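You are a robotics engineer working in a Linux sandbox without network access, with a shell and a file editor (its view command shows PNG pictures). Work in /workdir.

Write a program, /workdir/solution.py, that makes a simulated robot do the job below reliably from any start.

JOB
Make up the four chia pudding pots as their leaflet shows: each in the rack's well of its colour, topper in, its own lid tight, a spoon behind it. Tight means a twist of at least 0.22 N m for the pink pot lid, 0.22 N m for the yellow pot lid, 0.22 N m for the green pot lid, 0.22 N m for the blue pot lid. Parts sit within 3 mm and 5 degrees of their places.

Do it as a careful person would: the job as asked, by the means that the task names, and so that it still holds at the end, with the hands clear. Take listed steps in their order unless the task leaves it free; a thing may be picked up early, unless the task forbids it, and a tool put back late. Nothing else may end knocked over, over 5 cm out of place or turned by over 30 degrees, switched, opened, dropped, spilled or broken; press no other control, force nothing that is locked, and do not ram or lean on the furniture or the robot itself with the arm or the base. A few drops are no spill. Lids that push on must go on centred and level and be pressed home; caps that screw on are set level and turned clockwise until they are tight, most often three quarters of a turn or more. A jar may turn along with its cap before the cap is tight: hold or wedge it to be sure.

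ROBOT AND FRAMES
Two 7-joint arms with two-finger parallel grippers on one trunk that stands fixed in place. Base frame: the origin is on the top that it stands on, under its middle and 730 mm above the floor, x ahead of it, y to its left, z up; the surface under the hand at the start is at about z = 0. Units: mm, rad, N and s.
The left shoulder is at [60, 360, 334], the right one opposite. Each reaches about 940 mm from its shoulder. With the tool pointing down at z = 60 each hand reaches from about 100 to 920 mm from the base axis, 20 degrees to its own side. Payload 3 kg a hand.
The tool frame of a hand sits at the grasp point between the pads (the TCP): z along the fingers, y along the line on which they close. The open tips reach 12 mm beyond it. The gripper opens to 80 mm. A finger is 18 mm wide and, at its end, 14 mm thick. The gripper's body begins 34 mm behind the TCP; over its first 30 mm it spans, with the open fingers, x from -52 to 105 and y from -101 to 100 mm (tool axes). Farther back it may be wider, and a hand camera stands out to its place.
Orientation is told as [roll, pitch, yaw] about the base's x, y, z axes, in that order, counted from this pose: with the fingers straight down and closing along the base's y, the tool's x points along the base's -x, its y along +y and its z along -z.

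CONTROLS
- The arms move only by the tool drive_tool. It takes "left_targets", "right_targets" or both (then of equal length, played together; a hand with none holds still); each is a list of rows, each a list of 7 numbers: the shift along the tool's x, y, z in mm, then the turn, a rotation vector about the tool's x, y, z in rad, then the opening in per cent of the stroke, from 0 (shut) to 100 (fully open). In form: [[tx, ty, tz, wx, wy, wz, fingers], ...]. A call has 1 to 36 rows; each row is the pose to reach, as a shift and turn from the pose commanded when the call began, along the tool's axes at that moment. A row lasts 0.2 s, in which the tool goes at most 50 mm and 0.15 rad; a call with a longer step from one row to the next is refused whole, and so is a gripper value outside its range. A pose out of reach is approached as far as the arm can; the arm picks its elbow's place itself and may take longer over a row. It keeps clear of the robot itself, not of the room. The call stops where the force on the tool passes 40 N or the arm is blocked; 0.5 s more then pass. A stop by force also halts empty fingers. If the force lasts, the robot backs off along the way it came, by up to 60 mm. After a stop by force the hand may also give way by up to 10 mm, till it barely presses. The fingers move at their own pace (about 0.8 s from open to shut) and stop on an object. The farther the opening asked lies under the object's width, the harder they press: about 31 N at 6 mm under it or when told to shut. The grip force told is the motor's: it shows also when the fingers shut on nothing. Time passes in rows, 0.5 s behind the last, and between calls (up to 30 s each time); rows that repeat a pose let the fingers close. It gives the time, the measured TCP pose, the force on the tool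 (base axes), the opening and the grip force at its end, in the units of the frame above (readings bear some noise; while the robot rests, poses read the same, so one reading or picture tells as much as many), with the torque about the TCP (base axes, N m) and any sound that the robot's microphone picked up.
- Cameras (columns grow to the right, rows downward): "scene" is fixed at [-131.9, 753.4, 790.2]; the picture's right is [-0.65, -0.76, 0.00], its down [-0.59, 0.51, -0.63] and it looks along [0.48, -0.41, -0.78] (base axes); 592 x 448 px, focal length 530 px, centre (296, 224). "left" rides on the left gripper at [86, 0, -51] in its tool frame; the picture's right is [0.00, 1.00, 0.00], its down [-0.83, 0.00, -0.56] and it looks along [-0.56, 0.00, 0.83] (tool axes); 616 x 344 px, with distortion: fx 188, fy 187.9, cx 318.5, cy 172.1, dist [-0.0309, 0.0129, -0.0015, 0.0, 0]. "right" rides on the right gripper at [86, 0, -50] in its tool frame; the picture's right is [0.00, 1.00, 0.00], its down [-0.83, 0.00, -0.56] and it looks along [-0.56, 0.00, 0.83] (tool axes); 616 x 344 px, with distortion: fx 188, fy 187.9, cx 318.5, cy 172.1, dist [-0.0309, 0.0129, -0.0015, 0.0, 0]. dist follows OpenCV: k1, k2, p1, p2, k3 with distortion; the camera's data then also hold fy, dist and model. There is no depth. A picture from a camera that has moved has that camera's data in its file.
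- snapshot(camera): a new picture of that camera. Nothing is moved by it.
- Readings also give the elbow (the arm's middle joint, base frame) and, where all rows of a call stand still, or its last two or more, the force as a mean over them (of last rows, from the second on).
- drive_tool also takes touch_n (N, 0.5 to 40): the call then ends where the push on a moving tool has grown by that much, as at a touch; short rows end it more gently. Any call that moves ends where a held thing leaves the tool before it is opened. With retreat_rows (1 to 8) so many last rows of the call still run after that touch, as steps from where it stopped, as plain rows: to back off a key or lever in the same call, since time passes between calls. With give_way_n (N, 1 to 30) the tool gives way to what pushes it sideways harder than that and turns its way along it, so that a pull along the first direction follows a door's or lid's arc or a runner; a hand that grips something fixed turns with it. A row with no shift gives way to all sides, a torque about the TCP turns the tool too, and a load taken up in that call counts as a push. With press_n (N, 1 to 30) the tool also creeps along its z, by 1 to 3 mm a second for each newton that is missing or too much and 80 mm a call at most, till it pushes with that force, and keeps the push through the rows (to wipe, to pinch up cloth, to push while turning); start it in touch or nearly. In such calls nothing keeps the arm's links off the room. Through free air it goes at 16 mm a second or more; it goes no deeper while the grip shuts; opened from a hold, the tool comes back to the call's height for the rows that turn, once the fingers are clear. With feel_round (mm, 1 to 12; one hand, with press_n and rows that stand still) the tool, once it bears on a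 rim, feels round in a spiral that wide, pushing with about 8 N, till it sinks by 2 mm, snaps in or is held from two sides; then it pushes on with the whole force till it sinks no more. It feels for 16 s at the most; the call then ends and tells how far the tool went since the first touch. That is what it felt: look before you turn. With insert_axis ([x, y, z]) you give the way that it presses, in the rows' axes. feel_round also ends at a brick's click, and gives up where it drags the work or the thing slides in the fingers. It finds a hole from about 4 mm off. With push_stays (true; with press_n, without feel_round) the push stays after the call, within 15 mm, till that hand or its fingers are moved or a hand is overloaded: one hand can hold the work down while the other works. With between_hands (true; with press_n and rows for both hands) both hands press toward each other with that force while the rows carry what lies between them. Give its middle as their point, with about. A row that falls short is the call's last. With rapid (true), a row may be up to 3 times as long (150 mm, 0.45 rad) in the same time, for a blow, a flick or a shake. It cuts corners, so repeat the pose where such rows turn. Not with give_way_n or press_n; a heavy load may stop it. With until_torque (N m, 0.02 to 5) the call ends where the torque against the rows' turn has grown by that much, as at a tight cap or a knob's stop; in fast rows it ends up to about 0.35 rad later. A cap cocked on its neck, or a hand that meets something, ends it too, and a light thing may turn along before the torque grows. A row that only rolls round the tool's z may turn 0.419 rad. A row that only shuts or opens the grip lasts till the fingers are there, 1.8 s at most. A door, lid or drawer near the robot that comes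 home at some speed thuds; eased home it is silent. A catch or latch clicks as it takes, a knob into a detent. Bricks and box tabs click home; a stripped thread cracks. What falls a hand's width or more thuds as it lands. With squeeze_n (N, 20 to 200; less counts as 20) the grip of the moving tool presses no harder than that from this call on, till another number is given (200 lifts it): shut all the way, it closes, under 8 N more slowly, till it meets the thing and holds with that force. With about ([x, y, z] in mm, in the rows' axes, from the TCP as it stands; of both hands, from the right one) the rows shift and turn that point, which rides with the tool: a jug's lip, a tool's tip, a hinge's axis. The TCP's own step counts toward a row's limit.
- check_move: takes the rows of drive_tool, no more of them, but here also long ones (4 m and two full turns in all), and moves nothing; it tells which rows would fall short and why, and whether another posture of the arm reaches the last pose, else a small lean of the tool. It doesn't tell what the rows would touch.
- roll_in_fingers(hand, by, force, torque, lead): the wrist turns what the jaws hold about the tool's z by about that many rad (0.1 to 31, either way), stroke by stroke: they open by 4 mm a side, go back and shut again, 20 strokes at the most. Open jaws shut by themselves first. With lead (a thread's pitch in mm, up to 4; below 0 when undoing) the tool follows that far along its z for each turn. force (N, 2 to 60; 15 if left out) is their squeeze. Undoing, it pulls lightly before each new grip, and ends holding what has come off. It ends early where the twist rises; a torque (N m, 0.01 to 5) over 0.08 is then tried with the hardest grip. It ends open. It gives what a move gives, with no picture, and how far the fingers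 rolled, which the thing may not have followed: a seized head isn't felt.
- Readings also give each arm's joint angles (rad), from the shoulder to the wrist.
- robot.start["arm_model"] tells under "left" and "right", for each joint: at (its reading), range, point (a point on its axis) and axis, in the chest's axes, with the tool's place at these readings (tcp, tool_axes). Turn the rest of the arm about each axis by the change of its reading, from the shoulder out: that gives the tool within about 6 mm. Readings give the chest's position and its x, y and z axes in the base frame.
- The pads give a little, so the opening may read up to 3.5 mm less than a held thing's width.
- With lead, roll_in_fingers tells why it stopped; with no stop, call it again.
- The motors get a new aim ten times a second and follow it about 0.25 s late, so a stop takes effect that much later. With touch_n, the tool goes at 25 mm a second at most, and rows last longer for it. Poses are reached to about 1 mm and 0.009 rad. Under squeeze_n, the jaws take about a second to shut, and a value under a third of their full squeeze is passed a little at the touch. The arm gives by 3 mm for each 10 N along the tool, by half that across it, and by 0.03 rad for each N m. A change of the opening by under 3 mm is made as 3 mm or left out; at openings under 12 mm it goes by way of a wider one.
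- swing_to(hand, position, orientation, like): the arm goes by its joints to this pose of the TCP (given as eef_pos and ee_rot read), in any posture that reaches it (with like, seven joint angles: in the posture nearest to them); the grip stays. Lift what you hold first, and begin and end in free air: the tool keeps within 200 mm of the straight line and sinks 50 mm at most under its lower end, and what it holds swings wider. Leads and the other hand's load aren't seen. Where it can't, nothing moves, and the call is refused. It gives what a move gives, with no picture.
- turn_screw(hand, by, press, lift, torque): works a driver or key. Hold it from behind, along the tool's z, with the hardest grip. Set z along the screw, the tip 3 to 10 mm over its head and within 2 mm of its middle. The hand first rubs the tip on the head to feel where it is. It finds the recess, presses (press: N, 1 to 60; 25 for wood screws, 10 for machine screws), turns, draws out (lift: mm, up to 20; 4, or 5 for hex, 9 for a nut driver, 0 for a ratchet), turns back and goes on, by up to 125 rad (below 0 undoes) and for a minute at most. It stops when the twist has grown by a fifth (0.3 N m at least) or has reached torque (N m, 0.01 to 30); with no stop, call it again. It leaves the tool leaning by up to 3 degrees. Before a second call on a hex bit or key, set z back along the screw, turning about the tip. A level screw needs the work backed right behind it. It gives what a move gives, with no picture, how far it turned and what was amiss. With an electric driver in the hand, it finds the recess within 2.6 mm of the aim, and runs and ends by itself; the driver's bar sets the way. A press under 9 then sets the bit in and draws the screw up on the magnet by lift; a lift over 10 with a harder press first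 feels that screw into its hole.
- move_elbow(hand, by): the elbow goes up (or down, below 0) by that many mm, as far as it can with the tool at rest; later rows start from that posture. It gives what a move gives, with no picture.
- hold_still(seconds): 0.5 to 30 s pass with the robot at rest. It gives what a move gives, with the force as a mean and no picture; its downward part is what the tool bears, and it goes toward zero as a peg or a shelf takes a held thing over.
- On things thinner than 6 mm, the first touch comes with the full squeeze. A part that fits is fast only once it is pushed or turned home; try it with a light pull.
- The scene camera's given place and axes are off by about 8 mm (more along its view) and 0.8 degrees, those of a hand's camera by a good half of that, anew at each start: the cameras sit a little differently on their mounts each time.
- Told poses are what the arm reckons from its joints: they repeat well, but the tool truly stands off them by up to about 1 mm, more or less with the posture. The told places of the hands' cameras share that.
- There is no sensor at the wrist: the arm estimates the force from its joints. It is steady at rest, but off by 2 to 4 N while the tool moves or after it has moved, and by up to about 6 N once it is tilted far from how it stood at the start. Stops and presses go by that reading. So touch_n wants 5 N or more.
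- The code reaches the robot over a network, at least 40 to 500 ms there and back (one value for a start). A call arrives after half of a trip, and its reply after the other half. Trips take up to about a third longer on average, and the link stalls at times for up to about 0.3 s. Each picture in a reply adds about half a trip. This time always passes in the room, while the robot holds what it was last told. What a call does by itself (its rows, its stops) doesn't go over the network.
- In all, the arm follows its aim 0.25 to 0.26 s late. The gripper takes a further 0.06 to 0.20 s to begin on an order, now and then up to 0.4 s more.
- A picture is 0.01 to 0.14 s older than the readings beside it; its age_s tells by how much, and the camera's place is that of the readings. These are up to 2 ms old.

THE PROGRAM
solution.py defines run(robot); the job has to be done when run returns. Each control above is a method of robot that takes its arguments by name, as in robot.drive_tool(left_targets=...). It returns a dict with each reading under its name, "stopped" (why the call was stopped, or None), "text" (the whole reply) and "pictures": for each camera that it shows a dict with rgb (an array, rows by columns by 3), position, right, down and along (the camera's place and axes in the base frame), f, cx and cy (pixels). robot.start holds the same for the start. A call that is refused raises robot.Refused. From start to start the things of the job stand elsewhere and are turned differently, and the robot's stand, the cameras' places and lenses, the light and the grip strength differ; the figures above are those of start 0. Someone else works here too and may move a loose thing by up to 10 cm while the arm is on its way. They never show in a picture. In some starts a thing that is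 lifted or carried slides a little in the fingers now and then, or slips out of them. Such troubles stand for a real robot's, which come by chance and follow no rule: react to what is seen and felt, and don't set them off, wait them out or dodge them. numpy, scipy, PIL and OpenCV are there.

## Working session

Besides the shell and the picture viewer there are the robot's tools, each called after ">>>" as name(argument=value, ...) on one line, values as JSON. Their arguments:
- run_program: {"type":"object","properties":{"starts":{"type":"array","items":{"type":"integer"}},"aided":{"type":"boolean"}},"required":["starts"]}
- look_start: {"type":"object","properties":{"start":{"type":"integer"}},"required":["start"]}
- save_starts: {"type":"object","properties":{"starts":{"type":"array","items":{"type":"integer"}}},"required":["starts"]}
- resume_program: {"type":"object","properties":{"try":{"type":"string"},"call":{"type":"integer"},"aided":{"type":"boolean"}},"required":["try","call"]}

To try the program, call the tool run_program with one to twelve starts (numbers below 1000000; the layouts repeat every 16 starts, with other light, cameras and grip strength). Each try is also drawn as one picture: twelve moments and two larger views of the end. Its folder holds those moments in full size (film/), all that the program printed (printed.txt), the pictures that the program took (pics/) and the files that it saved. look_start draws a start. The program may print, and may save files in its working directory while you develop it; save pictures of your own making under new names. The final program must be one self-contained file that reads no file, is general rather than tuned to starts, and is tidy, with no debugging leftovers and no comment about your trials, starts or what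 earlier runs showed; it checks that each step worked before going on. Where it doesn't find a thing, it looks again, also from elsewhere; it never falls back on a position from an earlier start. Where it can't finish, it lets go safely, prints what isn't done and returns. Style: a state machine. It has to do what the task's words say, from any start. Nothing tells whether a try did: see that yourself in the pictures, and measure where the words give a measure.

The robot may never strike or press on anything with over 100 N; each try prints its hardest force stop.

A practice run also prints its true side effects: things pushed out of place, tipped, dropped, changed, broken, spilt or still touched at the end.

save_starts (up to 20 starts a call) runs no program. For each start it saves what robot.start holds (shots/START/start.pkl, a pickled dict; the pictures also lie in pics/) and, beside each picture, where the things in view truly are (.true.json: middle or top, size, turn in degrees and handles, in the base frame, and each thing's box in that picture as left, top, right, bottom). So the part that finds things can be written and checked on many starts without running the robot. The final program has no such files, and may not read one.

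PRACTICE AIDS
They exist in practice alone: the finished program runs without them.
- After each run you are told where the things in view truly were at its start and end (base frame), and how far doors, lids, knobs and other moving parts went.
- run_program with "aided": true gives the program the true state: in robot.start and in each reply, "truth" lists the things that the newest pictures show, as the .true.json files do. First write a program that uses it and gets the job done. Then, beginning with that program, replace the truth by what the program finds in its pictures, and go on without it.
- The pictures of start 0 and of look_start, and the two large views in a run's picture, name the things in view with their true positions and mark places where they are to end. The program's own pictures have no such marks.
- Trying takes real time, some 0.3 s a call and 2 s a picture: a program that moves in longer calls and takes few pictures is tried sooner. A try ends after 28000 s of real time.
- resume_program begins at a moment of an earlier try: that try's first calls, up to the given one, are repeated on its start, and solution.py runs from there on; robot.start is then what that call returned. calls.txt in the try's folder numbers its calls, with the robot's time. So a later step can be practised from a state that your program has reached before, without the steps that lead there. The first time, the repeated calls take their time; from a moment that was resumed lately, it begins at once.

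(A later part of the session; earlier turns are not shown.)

```bash
cd /workdir && sed -n 341,680p src/f_job.py; cat build.sh res.sh lg.sh tr.sh; cat exp/trace.py; cat dev/data.py dev/ed.py
```

```text
        return State.CHOOSE if self.step else State.MAKE_ROOM

    def holding(self):
        return self.load is not None and abs(self.grip.arm.width - self.load.part.width) < 4

    def check_load(self):
        if not self.holding():
            raise Trouble(f"the {self.load.part.name} has left the fingers")

    # -- Putting it in place ------------------------------------------------------------------

    def measure_load(self, picture):
        """See how the part lies in the fingers by now."""
        load = self.load
        place, axes = picture.tool_place + picture.tool_axes @ load.place, picture.tool_axes @ load.axes
        yaw, _ = yaw_and_lean(picture.tool_axes)
        fits = [fit_shape(load.part.outline, [picture], place - sunk * UP, axes, load.part.play, (8, 5, 3, 2), yaw)
                for sunk in (0, 5, 10, 15)]
        fit = max(fits, key=lambda f: f.support - 0.02 * norm(f.place - place))
        if fit.holds(0.3):
            load.place = picture.tool_axes.T @ (fit.place - picture.tool_place)
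            load.axes = picture.tool_axes.T @ fit.axes
        picture.hide(picture.tool_place + load.points() @ picture.tool_axes.T)

    def shows_rack(self, picture):
        """Whether a picture bears out the rack's pose. The more edges it shows, the more it may correct it."""
        rack = self.room.rack
        fit = fit_shape(rack.outline, [picture], rack.place, rack.axes, vec(4, 4, 1, 0, 0, 0.01), (8, 5, 3, 2))
        shown = fit.holds(0.52) and norm(fit.place - rack.place) < fit.count / 25
        if shown:
            rack.take(fit)
        return shown

    def measure_seat(self, picture, seat):
        """Where a point of the rack is, by the edges round it."""
        rack = self.room.rack
        fit = fit_shape(rack.outline_round(seat, 100), [picture], rack.place, rack.axes, vec(1, 1, 1, 0, 0, 0), (2, 2))
        return fit.place + fit.axes @ seat if fit.holds(0.5, 40) else rack.point(seat)

    def look_past_load(self):
        """Find the rack anew from higher up and aside, where the load hides less of it."""
        arm = self.grip.arm
        yaw, _ = yaw_and_lean(arm.axes)
        poses = [self.load.tool_pose(at_height(arm.place + 80 * heading(yaw + turn), 170), yaw) for turn in ASIDE]
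        point, _ = min(poses, key=lambda pose: max(EASY, self.room.cost(arm, pose[:1], pose[1], arm.width)))
        self.travel(arm, arm.within_reach(point, arm.axes), yaw, self.load.lean)
        picture = arm.camera.snap()
        self.measure_load(picture)
        self.locate_rack([picture])

    def aim(self, doubt):
        """Bring the load over its seat and look. Gives the seat's place and the hand's yaw."""
        arm, load, colour = self.grip.arm, self.load, self.step.colour
        if doubt:
            self.look_past_load()
        for _ in range(4):
            yaw, lean = self.carry_to(self.room.seat_for(load.part, colour)), load.lean
            picture = arm.camera.snap()
            self.measure_load(picture)
            if not doubt and not self.shows_rack(picture):
                return self.aim(doubt=True)
            foot = self.measure_seat(picture, self.room.rack.seat(load.part, colour))
            if norm((load.tool_pose(foot, yaw)[0] - arm.place)[:2]) < 8 and abs(load.lean - lean) < rad(4):
                return foot, yaw
        raise Trouble(f"the {load.part.name} does not keep still in the fingers")

    def short_of(self, foot):
        arm = self.grip.arm
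        return (arm.place + arm.axes @ self.load.place - foot)[2]

    def lower_round_part(self, foot, yaw):
        arm, part = self.grip.arm, self.load.part
        point, axes = self.load.tool_pose(foot, yaw)
        arm.settle_at(point + (part.entry - part.seat + 6) * UP, axes)
        if not arm.feel_to(point - 4 * UP, axes):
            arm.feel_to(point - 12 * UP, axes)
        for _ in range(2):
            self.check_load()
            if self.short_of(foot) < part.tolerance:
                return True
            arm.stay(2, feel_round=3, **arm.pressing(LIGHT_PUSH))
            arm.ease_off()
        return self.short_of(foot) < part.tolerance

    def lower_spoon(self, foot, yaw):
        """Peck for the hole, each time where it most likely is after the misses so far."""
        arm, load, depth = self.grip.arm, self.load, Spoon.entry - Spoon.seat
        offsets = np.array(list(product(np.arange(-6, 6.1, 0.3), np.arange(-4.5, 4.6, 0.3), [0])))
        places, chance = foot + offsets @ rot_z(yaw).T, np.exp(-0.5 * (offsets ** 2) @ vec(0.25, 0.45, 0))
        for _ in range(MOST_PECKS):
            point, axes = load.tool_pose(places[chance.argmax()], yaw)
            arm.settle_at(point + (depth + 4) * UP, axes)
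            if arm.feel_to(point, axes, 5) and self.short_of(foot) < depth - 3:
                arm.feel_to(at_height(arm.place, point[2]), arm.axes, 9)
            self.check_load()
            if self.short_of(foot) < Spoon.tolerance:
                return True
            missed = arm.place + arm.axes @ load.place
            chance *= 1 - 0.8 * np.exp(-((places - missed)[:, :2] ** 2).sum(1) / PECK_AREA)
            arm.move_to(arm.place + 4 * UP)
        return False

    def insert(self):
        arm, part = self.grip.arm, self.load.part
        lower = self.lower_spoon if isinstance(part, Spoon) else self.lower_round_part
        for doubt in (False, True, True):
            if lower(*self.aim(doubt)):
                break
            arm.move_to(arm.place + ABOVE * UP)
        else:
            raise Trouble(f"the {part.name} does not go in")
        self.put_in_rack(part, arm.axes @ self.load.axes)
        self.let_go()
        if not self.seen_in_place([arm.camera.snap()], part):
            return State.CHECK
        self.step.done = True
        return State.CHOOSE

    def put_in_rack(self, part, axes):
        rack = self.room.rack
        part.place, part.axes = rack.point(rack.seat(part, self.step.colour)), np.eye(3)
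        if isinstance(part, Spoon):
            part.stand(at_height(part.place, Pot.seat), axes)
            if part in self.room.comb.spoons:
                self.room.comb.spoons.remove(part)
        rack.contents[self.step.colour].append(part)

    def let_go(self):
        arm, part = self.grip.arm, self.load.part
        self.load = None
        arm.set_opening(part.width + (27 if isinstance(part, Spoon) else 12))
        away = arm.place - 45 * arm.axes[:, 2] if isinstance(part, Spoon) else arm.place + 20 * UP
        arm.move([(away, arm.axes), (away + 35 * UP, arm.axes)])

    def look_at(self, pictures, part):
        """How a part in the rack sits, or None if it is not there."""
        fits = [fit_shape(part.outline, pictures, part.place + up * UP, part.axes, part.leeway, (8, 5, 3, 2))
                for up in part.rests]
        fit = max(fits, key=lambda f: f.support - 0.005 * norm(f.place - part.place))
        return fit if fit.holds(0.3) and part.matches(pictures, fit.place) else None

    def seen_in_place(self, pictures, part):
        fit = self.look_at(pictures, part)
        return fit is not None and norm(fit.place - part.place) < 5 and fit.tilt < rad(5)

    # -- Turning a part in its place ------------------------------------------------------------

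    def hover_for(self, sweeps, tips, opening):
        """Bring a hand over some fingertips' place, for the first of some sweeps that it can make."""
        for sweep in sweeps[:20]:
            arm, turning = sweep.arm, sweep.poses(tips)
            self.make_way_for(arm)
            arm.opening = opening
            way = self.room.way_to(arm, sweep.point(tips) + ABOVE * UP, sweep.first, sweep.lean,
                                   after=turning + sweep.poses(tips + 2 * ABOVE * UP)[-1:])
            if way:
                arm.travel(way)
                return sweep
        raise Trouble("no hand can turn it")

    def come_down(self, sweep, tips, part):
        arm, (point, axes) = sweep.arm, sweep.poses(tips)[0]
        arm.settle_at(point + 28 * UP, axes)
        if arm.is_barred(point, axes):
            raise Trouble(f"the fingers met something beside the {part.name}")

    def screw(self, sweep, lid, angle, push, **options):
        """One stroke: grip a lid, push on it, turn it and let go. Gives the reason of an early stop."""
        arm = sweep.arm
        behind = (sweep.first - yaw_and_lean(arm.axes)[0] + 0.2) % math.tau - 0.2
        if behind > 0.05:
            arm.move(replace(sweep, first=sweep.first - behind, last=sweep.first).poses(lid.place + Lid.tips * UP))
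        arm.close_on(Lid.width, lid.name)
        for part_push in (value for value in PUSH_STEPS if value <= push):
            arm.stay(3, **arm.pressing(part_push))
        stopped = arm.spin(-angle, **arm.pressing(push), **options)
        lid.place[2] = max(lid.place[2] - THREAD_DEPTH * angle / THREAD_TURN, Lid.seat - THREAD_DEPTH)
        arm.ease_off()
        arm.set_opening(LID_OPENING)
        return stopped

    def tighten(self):
        """Run a lid down its thread, then twist it under a firm push, which keeps the pot from turning along."""
        room, inside = self.room, self.room.rack.contents[self.step.colour]
        lid = inside[-1]
        sweeps = sweeps_for(room, self.arms.values(), lid.place + (Lid.tips - 2) * UP, LID_OPENING, inside, LEANS[:5])
        sweeps.sort(key=lambda s: 0.1 * s.cost + 4 * s.lean + 0.5 * (s.arm in self.parked) - min(s.span, math.pi))
        sweep = self.hover_for(sweeps, lid.place + Lid.tips * UP, LID_OPENING)
        arm = sweep.arm
        fit = self.look_at([arm.camera.snap()], lid)
        if fit is None:
            raise Trouble(f"the {lid.name} is not on its pot")
        lid.place = at_height(fit.place, lid.place[2])
        self.come_down(sweep, lid.place + Lid.tips * UP, lid)
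        strokes = math.ceil(RUN_DOWN / min(sweep.span, LONGEST_STROKE))
        for _ in range(strokes):
            self.screw(sweep, lid, RUN_DOWN / strokes, LIGHT_PUSH if self.step.tries == 1 else MEDIUM_PUSH)
        short = min(sweep.span, FIRM_STROKE)
        snug = any(not self.screw(sweep, lid, short, FIRM_PUSH) for _ in range(3))
        stops = (self.screw(sweep, lid, short, FIRM_PUSH, until_torque=TIGHT_TWIST) for _ in range(4))
        tight = snug and any("the torque" in str(stop) for stop in stops)
        arm.move_to(arm.place + ABOVE * UP)
        fit = self.look_at([arm.camera.snap()], lid)
        if not tight or fit is None or fit.place[2] > Lid.seat - THREAD_DEPTH / 2:
            raise Trouble(f"the {lid.name} has not come down tight")
        self.step.done = True
        return State.CHOOSE

    def turn(self):
        """Take a standing spoon by the faces of its bowl, push it home and turn its hollow toward the pot."""
        room, rack, colour = self.room, self.room.rack, self.step.colour
        spoon = rack.contents[colour][-1]
        for _ in range(3):
            tips, turns = spoon.point(BOWL_TIPS * UP), []
            for free in sweeps_for(room, self.arms.values(), tips, BOWL_OPENING, rack.contents[colour], [0.0]):
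                firsts = spoon.yaw + math.pi * (np.arange(-4, 4) + 0.5)
                for first in firsts[(firsts <= free.first) & (firsts >= free.last)]:
                    for wanted in (rack.yaw - spoon.yaw) % math.tau - vec(0, math.tau):
                        last = np.clip(first + wanted, free.last, free.first)
                        cost = 0.1 * free.cost + 10 * abs(first + wanted - last) + abs(wanted) + (free.arm in self.parked)
                        turns.append(replace(free, cost=cost, first=first, last=last))
            sweep = self.hover_for(sorted(turns, key=lambda s: s.cost), tips, BOWL_OPENING)
            arm = sweep.arm
            picture = arm.camera.snap()
            if not self.shows_rack(picture):
                self.locate_rack([picture])
                if norm(spoon.point(BOWL_TIPS * UP) - tips) > 5:
                    continue
            hole = self.measure_seat(picture, rack.hole(colour))
            self.come_down(sweep, spoon.point(BOWL_TIPS * UP), spoon)
            arm.close_on(BOWL_THICKNESS, spoon.name)
            turning = sweep.poses(at_height(hole, Pot.seat + BOWL_TIPS))
            if arm.place[2] > turning[0][0][2] + 3:
                arm.move_to(at_height(hole, arm.place[2]))
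                arm.feel_to(*turning[0])
            arm.move([(at_height(point, arm.place[2]), axes) for point, axes in turning])
            spoon.stand(rack.point(at_height(rack.hole(colour), Pot.seat)), rot_z(sweep.last - sweep.first) @ spoon.axes)
            arm.set_opening(BOWL_OPENING)
            arm.move_to(arm.place + ABOVE * UP)
            if abs(wrap(rack.yaw - spoon.yaw)) < rad(2):
                self.step.done = True
                return State.CHOOSE
        raise Trouble("the spoon could not be turned far enough")

    # -- Checking, making good, and the end -----------------------------------------------------

    def step_for(self, colour, shape, state):
        return next(s for s in self.steps if (s.colour, s.shape, s.state) == (colour, shape, state))

    def audit(self, colour):
        """Look at the uppermost part in a well and at its spoon, and open the steps that do not hold."""
        rack = self.room.rack
        inside = rack.contents[colour]
        pictures = self.views_of(rack.point((rack.well(colour) + rack.hole(colour)) / 2))
        self.locate_rack(pictures)
        for part in inside[-2 if len(inside) == 4 else -1:]:
            fit, steps = self.look_at(pictures, part), [s for s in self.steps if (s.colour, s.shape) == (colour, type(part))]
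            if fit is None or (not isinstance(part, Spoon) and not self.seen_in_place(pictures, part)):
                inside.remove(part)
                for step in steps:
                    step.done = False
                continue
            steps[0].done = True
            if isinstance(part, Lid) and fit.place[2] > Lid.seat - THREAD_DEPTH / 2:
                steps[1].done = False
            if isinstance(part, Spoon) and (fit.place[2] > Pot.seat + 4 or fit.tilt > rad(5)):
                part.take(fit)
                steps[1].done = False

    def check(self):
        """See whether the step's part is in its place after all, or no longer is."""
        step, rack = self.step, self.room.rack
        if step is None:
            return State.SURVEY
        if self.carried is not None and self.carried not in rack.inside():
            self.put_in_rack(self.carried, self.worker.axes)
        if any(isinstance(part, step.shape) for part in rack.contents[step.colour]):
            self.audit(step.colour)
        return State.CHOOSE if self.step_for(step.colour, step.shape, State.FETCH).done else State.SURVEY

    def inspect(self):
        """Look at all four pots once more."""
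        self.inspections += 1
        before = len(self.room.rack.inside())
        for colour in sorted(COLOURS, key=lambda c: norm(self.room.rack.point(self.room.rack.well(c)) - self.worker.place)):
            if self.room.rack.contents[colour]:
                self.audit(colour)
        if not self.upcoming():
            return State.FINISH
        return State.SURVEY if len(self.room.rack.inside()) < before else State.CHOOSE

    def put_back(self):
        """Take the load back to where it came from."""
        grip, load = self.grip, self.load
        hover, over, around = grip.places()
        lean = grip.lean if isinstance(load.part, Spoon) else load.lean
        self.travel(grip.arm, hover, grip.yaw, lean)
        grip.arm.move_to(over)
        grip.arm.feel_to(around - 5 * UP, attitude(grip.yaw, lean))
        self.let_go()
        self.carried = None

    def release(self):
        """Get the working hand empty and clear."""
        arm = self.worker
        arm.ease_off()
        if self.holding():
            self.put_back()
        else:
            if self.grip and not self.carried:
                self.room.barred.append((self.grip.places()[-1], self.grip.axes))
            self.load = None
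            arm.set_opening(min(arm.width + 12, FULL_OPENING) if arm.opening == 0 else arm.opening)
            arm.move_to(arm.within_reach(arm.place + ABOVE * UP, arm.axes))
        return State.CHECK

    def set_down(self):
        """Lower a load that cannot be taken back onto what is under it."""
        if self.holding():
            self.worker.feel_to(at_height(self.worker.place, 0), self.worker.axes)
            self.let_go()
        self.load = None
        return State.SURVEY

    def finish(self):
        left = [step.text for step in self.steps if not step.done]
        print("Not done: " + "; ".join(left) if left else "All four pots are made up.")
        side = self.worker.side if self.worker else "left"
        self.view_from(*min((view for view in SURVEY_VIEWS if view[0] == side),
                            key=lambda view: abs(view[2] - self.room.rack.place[1])))
        return State.END


def run(robot):
    Job(robot).run()
#!/bin/bash
# build.sh [experiment files]
cd /workdir; cat src/*.py "$@" > solution.py; python3 -c "import ast;ast.parse(open('/workdir/solution.py').read())"
#!/bin/bash
# res.sh rundir call [experiment files]
cd /workdir; python3 -c "
import pickle; S=pickle.load(open('$1/states.pkl','rb')); open('exp/blob.py','w').write('BLOBCALL=$2\nBLOB=%r\n'%S[$2])"; shift; shift; ./build.sh exp/trace.py exp/blob.py "$@"
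#!/bin/bash
# lg.sh rundir [from-pattern]
d=${1:-$(ls -d /workdir/runs/* | tail -1)}
sed -n "/${2:-^STATE}/,\$p" $d/log.txt | grep -v "check\|fit near\| pic \|move_elbow" | awk '/^#/ && !/touch|press|STOP|SOUND/ {next} {print}' | sed 's/STOP stopped in row \([0-9]*\) ([a-z]* hand): the \([a-z]*\) .*/STOP \2/' | cut -c1-${W:-140}
#!/bin/bash
# tr.sh rundir [before] : the log lines that lead to each trouble
grep -v "check\|fit near\|move_elbow" $1/log.txt | awk '/^#/ && !/touch|press|STOP|SOUND| pic / {next} {print}' | sed 's/STOP stopped in row \([0-9]*\) ([a-z]* hand): the \([a-z]*\) .*/STOP \2/' | grep -B${2:-7} "^!!" | cut -c1-${W:-135}

# ---- development only ----
import pickle, time, traceback
np.set_printoptions(precision=1, suppress=True)
SAVED=[]; LOG=open('log.txt','w'); NCALL=[0]; JOB=[None]
def log(*a): print(*a,file=LOG,flush=True)
class Spy:
    def __init__(s,r): s.r=r; s.start=r.start; s.Refused=r.Refused
    def __getattr__(s,n):
        def f(**k):
            NCALL[0]+=1
            out=getattr(s.r,n)(**k)
            if n=='snapshot':
                a=JOB[0].arms[k['camera']]
                SAVED.append(dict(tag=str(JOB[0].step.text if JOB[0].step else 'survey'),side=a.side,pic=out['pictures'][a.side],place=a.place,axes=a.axes,width=a.width,truth=out.get('truth'),error=a.camera.error.copy(),cast=a.camera.cast.copy(),call=NCALL[0]))
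                log('#%d pic %d'%(NCALL[0],len(SAVED)-1))
            elif n=='check_move':
                if 'short' in out['text']: log('#%d check'%NCALL[0],out['text'][:250])
            elif n in('move_elbow','swing_to'):
                log('#%d %s t%.0f'%(NCALL[0],n,out['clock']),out[k['hand']+'_joint angles'],out[k['hand']+'_elbow'],out['stopped'])
            else:
                side='left' if 'left_targets' in k or k.get('hand')=='left' else 'right'; rows=k.get(side+'_targets',[])
                g=lambda x:np.array(out[side+'_'+x],float); ax=Rotation.from_euler('xyz',g('ee_rot')).as_matrix()@FINGERS_DOWN
                o=''.join(' %s=%s'%(x,k[x]) for x in k if 'targets' not in x and x!='insert_axis')
                log('#%d %s%d t%.0f'%(NCALL[0],side[0],len(rows),out['clock']),g('eef_pos'),np.degrees(yaw_and_lean(ax)),'F',g('ft_force'),'Mz %.2f w%.1f'%(g('moment')[2],g('grip_width'))+o,*(['STOP',out['stopped'][:200]] if out['stopped'] else []),*(['SOUND',out[x]] for x in out if 'sound' in x or 'heard' in x))
                if 'feel_round' in k: log('    ',[ (x,out[x]) for x in out if 'feel' in x or 'felt' in x])
            return out
        return f
_pr=print
def print(*a,**k):
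    _pr(*a,**k)
    if 'file' not in k: log('!!',*a)
_fit=fit_shape; FITS=[]
def fit_shape(outline,pictures,place,axes,*a,**k):
    f=_fit(outline,pictures,place,axes,*a,**k)
    n=getattr(getattr(outline,'__self__',None),'name','near')
    if len(pictures)<=2 or f.support>.35: log('   fit',n,f.place,'d',f.place-place,'tilt %.1f sup %.2f n %d'%(math.degrees(f.tilt),f.support,f.count))
    if len(pictures)==1: FITS.append((len(SAVED)-1,n,f.place,f.axes,f.support))
    return f
def _wrap(cls,name,show=None):
    old=getattr(cls,name)
    def new(self,*a,**k):
        if not show: log('==',name,self.step.text if self.step else '')
        r=old(self,*a,**k)
        if show: log('  ',name,show(self,r))
        return r
    setattr(cls,name,new)
for n in ('look_round','make_room','lay_down','fetch','insert','tighten','turn','check','release','set_down','inspect','finish'): _wrap(Job,n)
_wrap(Job,'approach',lambda s,g:'%s %s cost %.0f yaw %.0f lean %.0f'%(g.arm.side,g.part.place,g.cost,math.degrees(g.yaw),math.degrees(g.lean)))
_wrap(Job,'measure_load',lambda s,r:'%s lean %.1f'%(s.load.place,math.degrees(s.load.lean)))
_wrap(Job,'hover_for',lambda s,w:'%s lean %.0f %.0f -> %.0f'%(w.arm.side,*np.degrees([w.lean,w.first,w.last])))
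_wrap(Job,'look_at',lambda s,f:'None' if f is None else '%s tilt %.1f sup %.2f'%(f.place,math.degrees(f.tilt),f.support))
_wrap(Job,'short_of',lambda s,r:'%.1f'%r)
_wrap(Job,'look_past_load',lambda s,r:'%s'%s.room.rack.place)
_wrap(Job,'aim',lambda s,r:'%s'%r[0])
import io,zlib,base64,enum
STATES={}
class Pk(pickle.Pickler):
    def persistent_id(s,o):
        if isinstance(o,Spy): return 'ROBOT'
        if isinstance(o,State): return 'State.'+o.name
        if isinstance(o,type) and globals().get(o.__name__) is o and o.__module__==Job.__module__: return o.__name__
        if o is JOB[0].refused: return 'REFUSED'
    def reducer_override(s,o):
        if type(o).__module__==Job.__module__ and not isinstance(o,(type,State)): return object.__new__,(type(o),),o.__dict__
        return NotImplemented
def freeze(job):
    for a in job.arms.values(): a.readings={k:v for k,v in a.readings.items() if k not in('pictures','truth','text')}
    c=job.room.clutter; job.room.clutter=np.clip(c,-100,100).round().astype(np.int8)
    b=io.BytesIO(); Pk(b).dump(job); job.room.clutter=c; STATES[NCALL[0]]=base64.b85encode(zlib.compress(b.getvalue())).decode()
_choose=Job.choose
def _ch(self):
    freeze(self); log('STATE',NCALL[0]); return _choose(self)
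Job.choose=_ch
def regrid(c):
    if c.shape!=VOXEL_COUNTS: c=np.concatenate([c[:,:1].repeat(10,1),c],1)
    return c.astype(float)
def thaw(blob,spy):
    class Un(pickle.Unpickler):
        def persistent_load(s,i): return spy if i=='ROBOT' else spy.Refused if i=='REFUSED' else eval(i)
    job=Un(io.BytesIO(zlib.decompress(base64.b85decode(blob)))).load(); job.room.clutter=regrid(job.room.clutter)
    lr=Job.look_round
    def once(self): Job.look_round=lr; return State.CHOOSE
    Job.look_round=once
    return job
def run(robot):
    if 'BLOB' in globals(): NCALL[0]=BLOBCALL; JOB[0]=job=thaw(BLOB,Spy(robot))
    else: JOB[0]=job=Job(Spy(robot))
    try: (globals().get('experiment') or Job.run)(job)
    except Exception: log(traceback.format_exc()); print(traceback.format_exc()[-600:])
    finally:
        pickle.dump(STATES,open('states.pkl','wb')); pickle.dump(SAVED,open('saved.pkl','wb')); pickle.dump(FITS,open('fits.pkl','wb'))
        pickle.dump(dict(rack=(job.room.rack.place,job.room.rack.axes),clutter=job.room.clutter.astype(np.float16),cams={s:(a.camera.error,a.camera.cast) for s,a in job.arms.items()}),open('world.pkl','wb'))
import sys,glob,pickle,importlib,types,os
import numpy as np, cv2
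src=''.join(open(f).read() for f in sorted(glob.glob('/workdir/src/*.py')))
exec(compile(src,'sol','exec'))
class FakeCam:
    def __init__(s,rec):
        place,axes=told_pose(rec['pic']); s.seat=rec['axes'].T@(place-rec['place']),rec['axes'].T@axes
        s.error=np.zeros(6); s.cast=np.zeros(2)
def load(d):
    S=pickle.load(open(d+'/saved.pkl','rb')); cams={}; P=[]
    for r in S:
        c=cams.setdefault(r['side'],FakeCam(r)); p=Picture(c,r['pic'],r['width']); p.tag=r['tag']; p.side=r['side']; p.truth=r['truth']; p.raw=r['pic']['rgb']; P.append(p)
    return cams,P
def alltruth(P):
    T={}
    for p in P:
        for t in p.truth: T[(t['name'],)+tuple(int(round(v/8)) for v in t['centre'][:2])]=t
    out=[]
    for t in T.values():
        if not any(o['name']==t['name'] and np.hypot(*(np.array(o['centre'])-t['centre'])[:2])<8 for o in out): out.append(t)
    return out
def draw(p,outline,f,box=None,z=3,reach=2):
    pts,found,nrm,n=trace(outline,p,f.place,f.axes,p.camera.error,reach)
    E=np.vstack([p.project(f.place+e.points@f.axes.T) for e in outline(f.axes.T@(p.eye-f.place))])
    if box is None:
        c=(E.min(0)+E.max(0))/2; h=(E.max(0)-E.min(0)).max()/2+8; box=(c[0]-h,c[1]-h,2*h,2*h); z=z/(2*h)
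    M=np.array([[z,0,-box[0]*z],[0,z,-box[1]*z]],float)
    im=cv2.warpAffine(p.raw[...,::-1].copy(),M,(int(round(box[2]*z)),int(round(box[3]*z))),flags=cv2.INTER_CUBIC)
    im=(255*(im/255.)**.75).astype(np.uint8)
    for A,col in ((E,(0,0,255)),(found,(0,255,255))):
        for q in A: cv2.circle(im,tuple(int(v) for v in np.clip((M@[*q,1])*16,-1e5,1e5)),16,col,-1,cv2.LINE_AA,4)
    return im[::-1,::-1].copy()
def grid(ims,cols,out='/workdir/v/a.png'):
    ims=list(ims)
    while len(ims)%cols: ims.append(np.zeros_like(ims[0]))
    cv2.imwrite(out,np.vstack([np.hstack(ims[i:i+cols]) for i in range(0,len(ims),cols)]))
def ready(d):
    cams,P=load(d); T=alltruth(P); rack=Rack(); rk=[t for t in T if 'rack' in t['name']][0]
    rack.place=at_height(rk['centre'],0); rack.axes=rot_z(rad(rk['yaw']+90))
    for s in cams:
        ps=[p for p in P if p.side==s]
        f=fit_shape(rack.outline,ps,rack.place,rack.axes,rack.spread,(10,8,6,4,3,2,2),calibrate=True); cams[s].error=f.camera_error
        pts=rack.point(np.array([(x,y,RAIL_TOP) for x in (37,41,45) for y in np.r_[-110:-60:5,-25:26:5,60:110:5]]))
        cams[s].cast=np.median(np.vstack([look_up(p.chroma(),p.project(pts))[look_up(p.clear,p.project(pts))>.9] for p in ps]),0)
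    for p in P: p.renew()
    return P,T,rack
def loadrun(d):
    S=pickle.load(open(d+'/saved.pkl','rb')); W=pickle.load(open(d+'/world.pkl','rb')); cams={}; P=[]
    for r in S:
        if r['side'] not in cams:
            c=cams[r['side']]=FakeCam(r); c.error,c.cast=W['cams'][r['side']]
        p=Picture(cams[r['side']],r['pic'],r['width']); p.tag=r['tag']; p.side=r['side']; p.truth=r['truth']; p.raw=r['pic']['rgb']; p.call=r['call']; P.append(p)
    return P,W
def crop(p,point,half,size=400,gamma=.75):
    c=p.project(np.array(point,float)); z=size/(2*half); M=np.array([[z,0,-(c[0]-half)*z],[0,z,-(c[1]-half)*z]])
    im=cv2.warpAffine(p.raw[...,::-1].copy(),M,(size,size),flags=cv2.INTER_CUBIC)
    return (255*(im/255.)**gamma).astype(np.uint8)[::-1,::-1].copy()
class Dummy:
    Refused=KeyError
def loadjob(d,call=None):
    import io,zlib,base64
    S=pickle.load(open(d+'/states.pkl','rb')); k=max(c for c in S if call is None or c<=call)
    class Un(pickle.Unpickler):
        def persistent_load(s,i): return Dummy if i=='ROBOT' else KeyError if i=='REFUSED' else eval(i)
    job=Un(io.BytesIO(zlib.decompress(base64.b85decode(S[k])))).load(); c=job.room.clutter.astype(float); job.room.clutter=np.where(c<0,c,VOXEL*(ndimage.distance_transform_edt(c>0)-.5))
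    return job
def sub(f,a,b,n=1):
    f={'B':'src/b_arm.py','R':'src/e_room.py','J':'src/f_job.py','S':'src/d_shapes.py','C':'src/c_sight.py','G':'src/a_geom.py','T':'exp/trace.py'}[f]; f='/workdir/'+f
    s=open(f).read(); assert s.count(a)>=1,(f,a); assert n==0 or s.count(a)==1,('many',f,a); open(f,'w').write(s.replace(a,b))
def between(f,a,b,new):
    """replace from the start of a up to (not including) b"""
    f={'B':'src/b_arm.py','R':'src/e_room.py','J':'src/f_job.py','S':'src/d_shapes.py','C':'src/c_sight.py','G':'src/a_geom.py','T':'exp/trace.py'}[f]; f='/workdir/'+f
    s=open(f).read(); assert s.count(a)==1,(f,a,s.count(a)); i=s.index(a); j=s.index(b,i+1) if b else len(s); open(f,'w').write(s[:i]+new+s[j:])
G,B,C,S,R,J,T='GBCSRJT'
```

```bash
cd /workdir && ls runs | tail -14; ls runs/047_start1020 | head -30; cat runs/047_start1020/printed.txt | head -20; cat dev/res.py; cat dev/show.py
```

```text
043_start1015
044_start1014
045_start1015
046_start1015
047_start1019
047_start1020
047_start1021
047_start1022
047_start1023
047_start1024
047_start1025
047_start1026
047_start1027
047_start1031
calls.txt
film
film.png
fits.pkl
log.txt
pics
printed.txt
saved.pkl
solution.py
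states.pkl
world.pkl
green pot in its well: the right arm was stopped on its way (stopped in row 4 (right hand): the held thing left the tool; the commanded pose is now the measured one)
green pot in its well: the part has not been found
green pot in its well: the part has not been found
green pot in its well: the part has not been found
green pot in its well: the part has not been found
pink lid on: the fingers met something beside the pink lid
pink lid on: the fingers met something beside the pink lid
Not done: green pot in its well; topper in the green pot; green lid on; green lid tight; spoon behind the green pot; spoon facing the green pot
# res.py rundirs : troubles and the final looks
import sys,re
for d in sys.argv[1:]:
    L=open(d+'/log.txt').read().split('\n')
    print(d[-14:],'aside',sum('== lay_aside' in l for l in L)-sum('== look_round' in l for l in L),'pecks',sum('touch_n=5' in l for l in L),'checks',sum('== check' in l for l in L))
# show.py rundir idx[:x,y,z,half] ...   whole pictures, or crops round a point
exec(open('/workdir/dev/data.py').read())
P,W=loadrun(sys.argv[1]); ims=[]
for a in sys.argv[2:]:
    i,_,r=a.partition(':'); p=P[int(i)]
    if r:
        v=list(map(float,r.split(','))); im=crop(p,v[:3],v[3],320)
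    else: im=(255*(p.raw[::-1,::-1,::-1]/255.)**.75).astype(np.uint8).copy()
    cv2.putText(im,i,(3,14),0,.5,(0,255,255),1); ims.append(im)
grid(ims,4 if ims[0].shape[1]==320 else 2)
```

```bash
cd /workdir && for r in 1020 1024; do grep -n "pic \|^==\|!!\|STOP stopped.*held" runs/047_start$r/log.txt | grep -A9 -B3 "held thing" | cut -c1-150 | head -24; done; grep -h -B3 "held thing" runs/0[34]*/log.txt | grep -v "^!!\|fit\|check" | cut -c1-110 | head -50
```

```text
148:#96 pic 17
152:== fetch green pot in its well
157:#102 pic 18
163:#107 r4 t253 [339.2 344.3 157.6] [-130.2    8. ] F [-0.6 -0.4  1.2] Mz 0.09 w0.0 STOP stopped in row 4 (right hand): the held thing left the tool;
164:!! green pot in its well: the right arm was stopped on its way (stopped in row 4 (right hand): the held thing left the tool; the commanded pose is
165:== release green pot in its well
168:== check green pot in its well
171:#113 pic 19
175:#118 pic 20
183:== look_round green pot in its well
185:#121 pic 21
187:#124 pic 22
192:#131 pic 23
194:#134 pic 24
61:== make_room 
63:== fetch pink pot in its well
66:#50 pic 10
72:#55 r4 t150 [385.  -24.2 144.4] [70.1 39.9] F [ 1.8  0.4 -0.8] Mz -0.16 w0.0 STOP stopped in row 4 (right hand): the held thing left the tool; the 
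73:!! pink pot in its well: the right arm was stopped on its way (stopped in row 4 (right hand): the held thing left the tool; the commanded pose is n
74:== release pink pot in its well
77:== check pink pot in its well
80:#61 pic 11
87:#70 pic 12
95:== look_round pink pot in its well
100:#77 pic 13
103:#81 pic 14
108:#88 pic 15
111:#92 pic 16
#503 l4 t1021 [461.7 381.3  48.1] [10.   0.1] F [ 0.6 -0.2  1.5] Mz 0.08 w79.5
#504 l8 t1023 [462.9 380.5  17.8] [10.   0.1] F [ 0.8 -0.7  1.5] Mz 0.19 w79.5 touch_n=7.0
#505 l2 t1025 [462.9 380.5  17.9] [10.1  0.1] F [ 0.8 -0.8  1.5] Mz 0.20 w58.4
#506 l4 t1026 [460.9 380.3 112.8] [ 9.9 -0.3] F [ 1.6 -0.3  0.2] Mz -0.01 w6.9 STOP stopped in row 4 (left han
--
#495 l2 t1042 [521.6 366.8  17.8] [50.   0.1] F [-0.9 -1.9  1.3] Mz 0.16 w58.5
#496 l4 t1044 [521.6 367.5 112.9] [50.2  0.2] F [ 0.2 -2.  -2. ] Mz 0.28 w57.4
== insert blue lid on
#498 l30 t1047 [519.4 259.7 294.5] [25.9  0.1] F [ 0.6 -0.1  0.3] Mz 0.19 w40.7 STOP stopped in row 10 (left h
--
#125 l16 t249 [428.9  96.2  91.8] [-40.3   0. ] F [0.3 1.3 0.3] Mz 0.30 w72.0 touch_n=10
#126 l8 t251 [429.5  96.3  62.2] [-39.8  -0. ] F [-0.3 -0.2  0.6] Mz 0.34 w72.0 touch_n=7.0
#127 l2 t253 [429.5  96.4  62.3] [-39.8   0. ] F [-0.2  0.1  0.6] Mz 0.34 w53.4
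#128 l4 t254 [429.1  95.9 156.8] [-40.1   0.1] F [ 0.   0.7 -1.4] Mz -0.04 w18.1 STOP stopped in row 4 (left h
--
#104 r16 t247 [345.8 350.5  93.5] [-130.2    7.8] F [-3.   0.1  0.4] Mz 0.01 w72.6 touch_n=9
#105 r8 t249 [345.3 351.1  63.3] [-129.7    8.3] F [-0.7 -0.6  0.7] Mz 0.01 w72.6 touch_n=7.0
#106 r2 t251 [345.6 351.1  63.4] [-129.7    8.3] F [-0.6 -0.9  1.4] Mz 0.00 w53.0
#107 r4 t253 [339.2 344.3 157.6] [-130.2    8. ] F [-0.6 -0.4  1.2] Mz 0.09 w0.0 STOP stopped in row 4 (right 
--
#180 l16 t418 [118.9  66.3  58.6] [-20.   16.2] F [ 1.1 -0.8  1.4] Mz 0.00 w69.9 touch_n=9
#181 l8 t421 [118.5  65.7  27.5] [-20.   16.2] F [ 0.4 -0.6  1.2] Mz -0.10 w69.9 touch_n=7.0
#182 l2 t422 [118.5  65.7  27.5] [-20.   16.2] F [ 0.4 -0.5  1.4] Mz -0.09 w50.2
#183 l4 t424 [134.6  60.8 120.5] [-20.   15.8] F [-0.2  0.   0.9] Mz -0.03 w29.4 STOP stopped in row 4 (left h
--
#52 r16 t144 [370.8 -62.7  94.6] [70.  39.8] F [ 1.2  1.4 -1.4] Mz -0.06 w72.0 touch_n=9
#53 r8 t146 [371.3 -63.6  64.8] [70.  39.9] F [1.3 1.1 0.4] Mz -0.11 w72.0 touch_n=7.0
#54 r2 t149 [370.8 -63.4  65. ] [70.  40.3] F [ 1.5 -0.4  0.3] Mz -0.21 w53.1
#55 r4 t150 [385.  -24.2 144.4] [70.1 39.9] F [ 1.8  0.4 -0.8] Mz -0.16 w0.0 STOP stopped in row 4 (right hand
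```

```bash
cd /workdir && python3 dev/show.py runs/047_start1020 21:287,405,27,40 22:287,405,27,40 23:287,405,27,40 24:287,405,27,40 25:287,405,27,40 26:287,405,27,40 27:287,405,27,40 28:287,405,27,40 && cp v/a.png v/b.png && python3 dev/show.py runs/047_start1024 11:295,-49,27,60 12:295,-49,27,60 13:295,-49,27,50 14:295,-49,27,50 15:295,-49,27,40 16:295,-49,27,40 17:295,-49,27,40 18:295,-49,27,40
```

```text
(no output)
```

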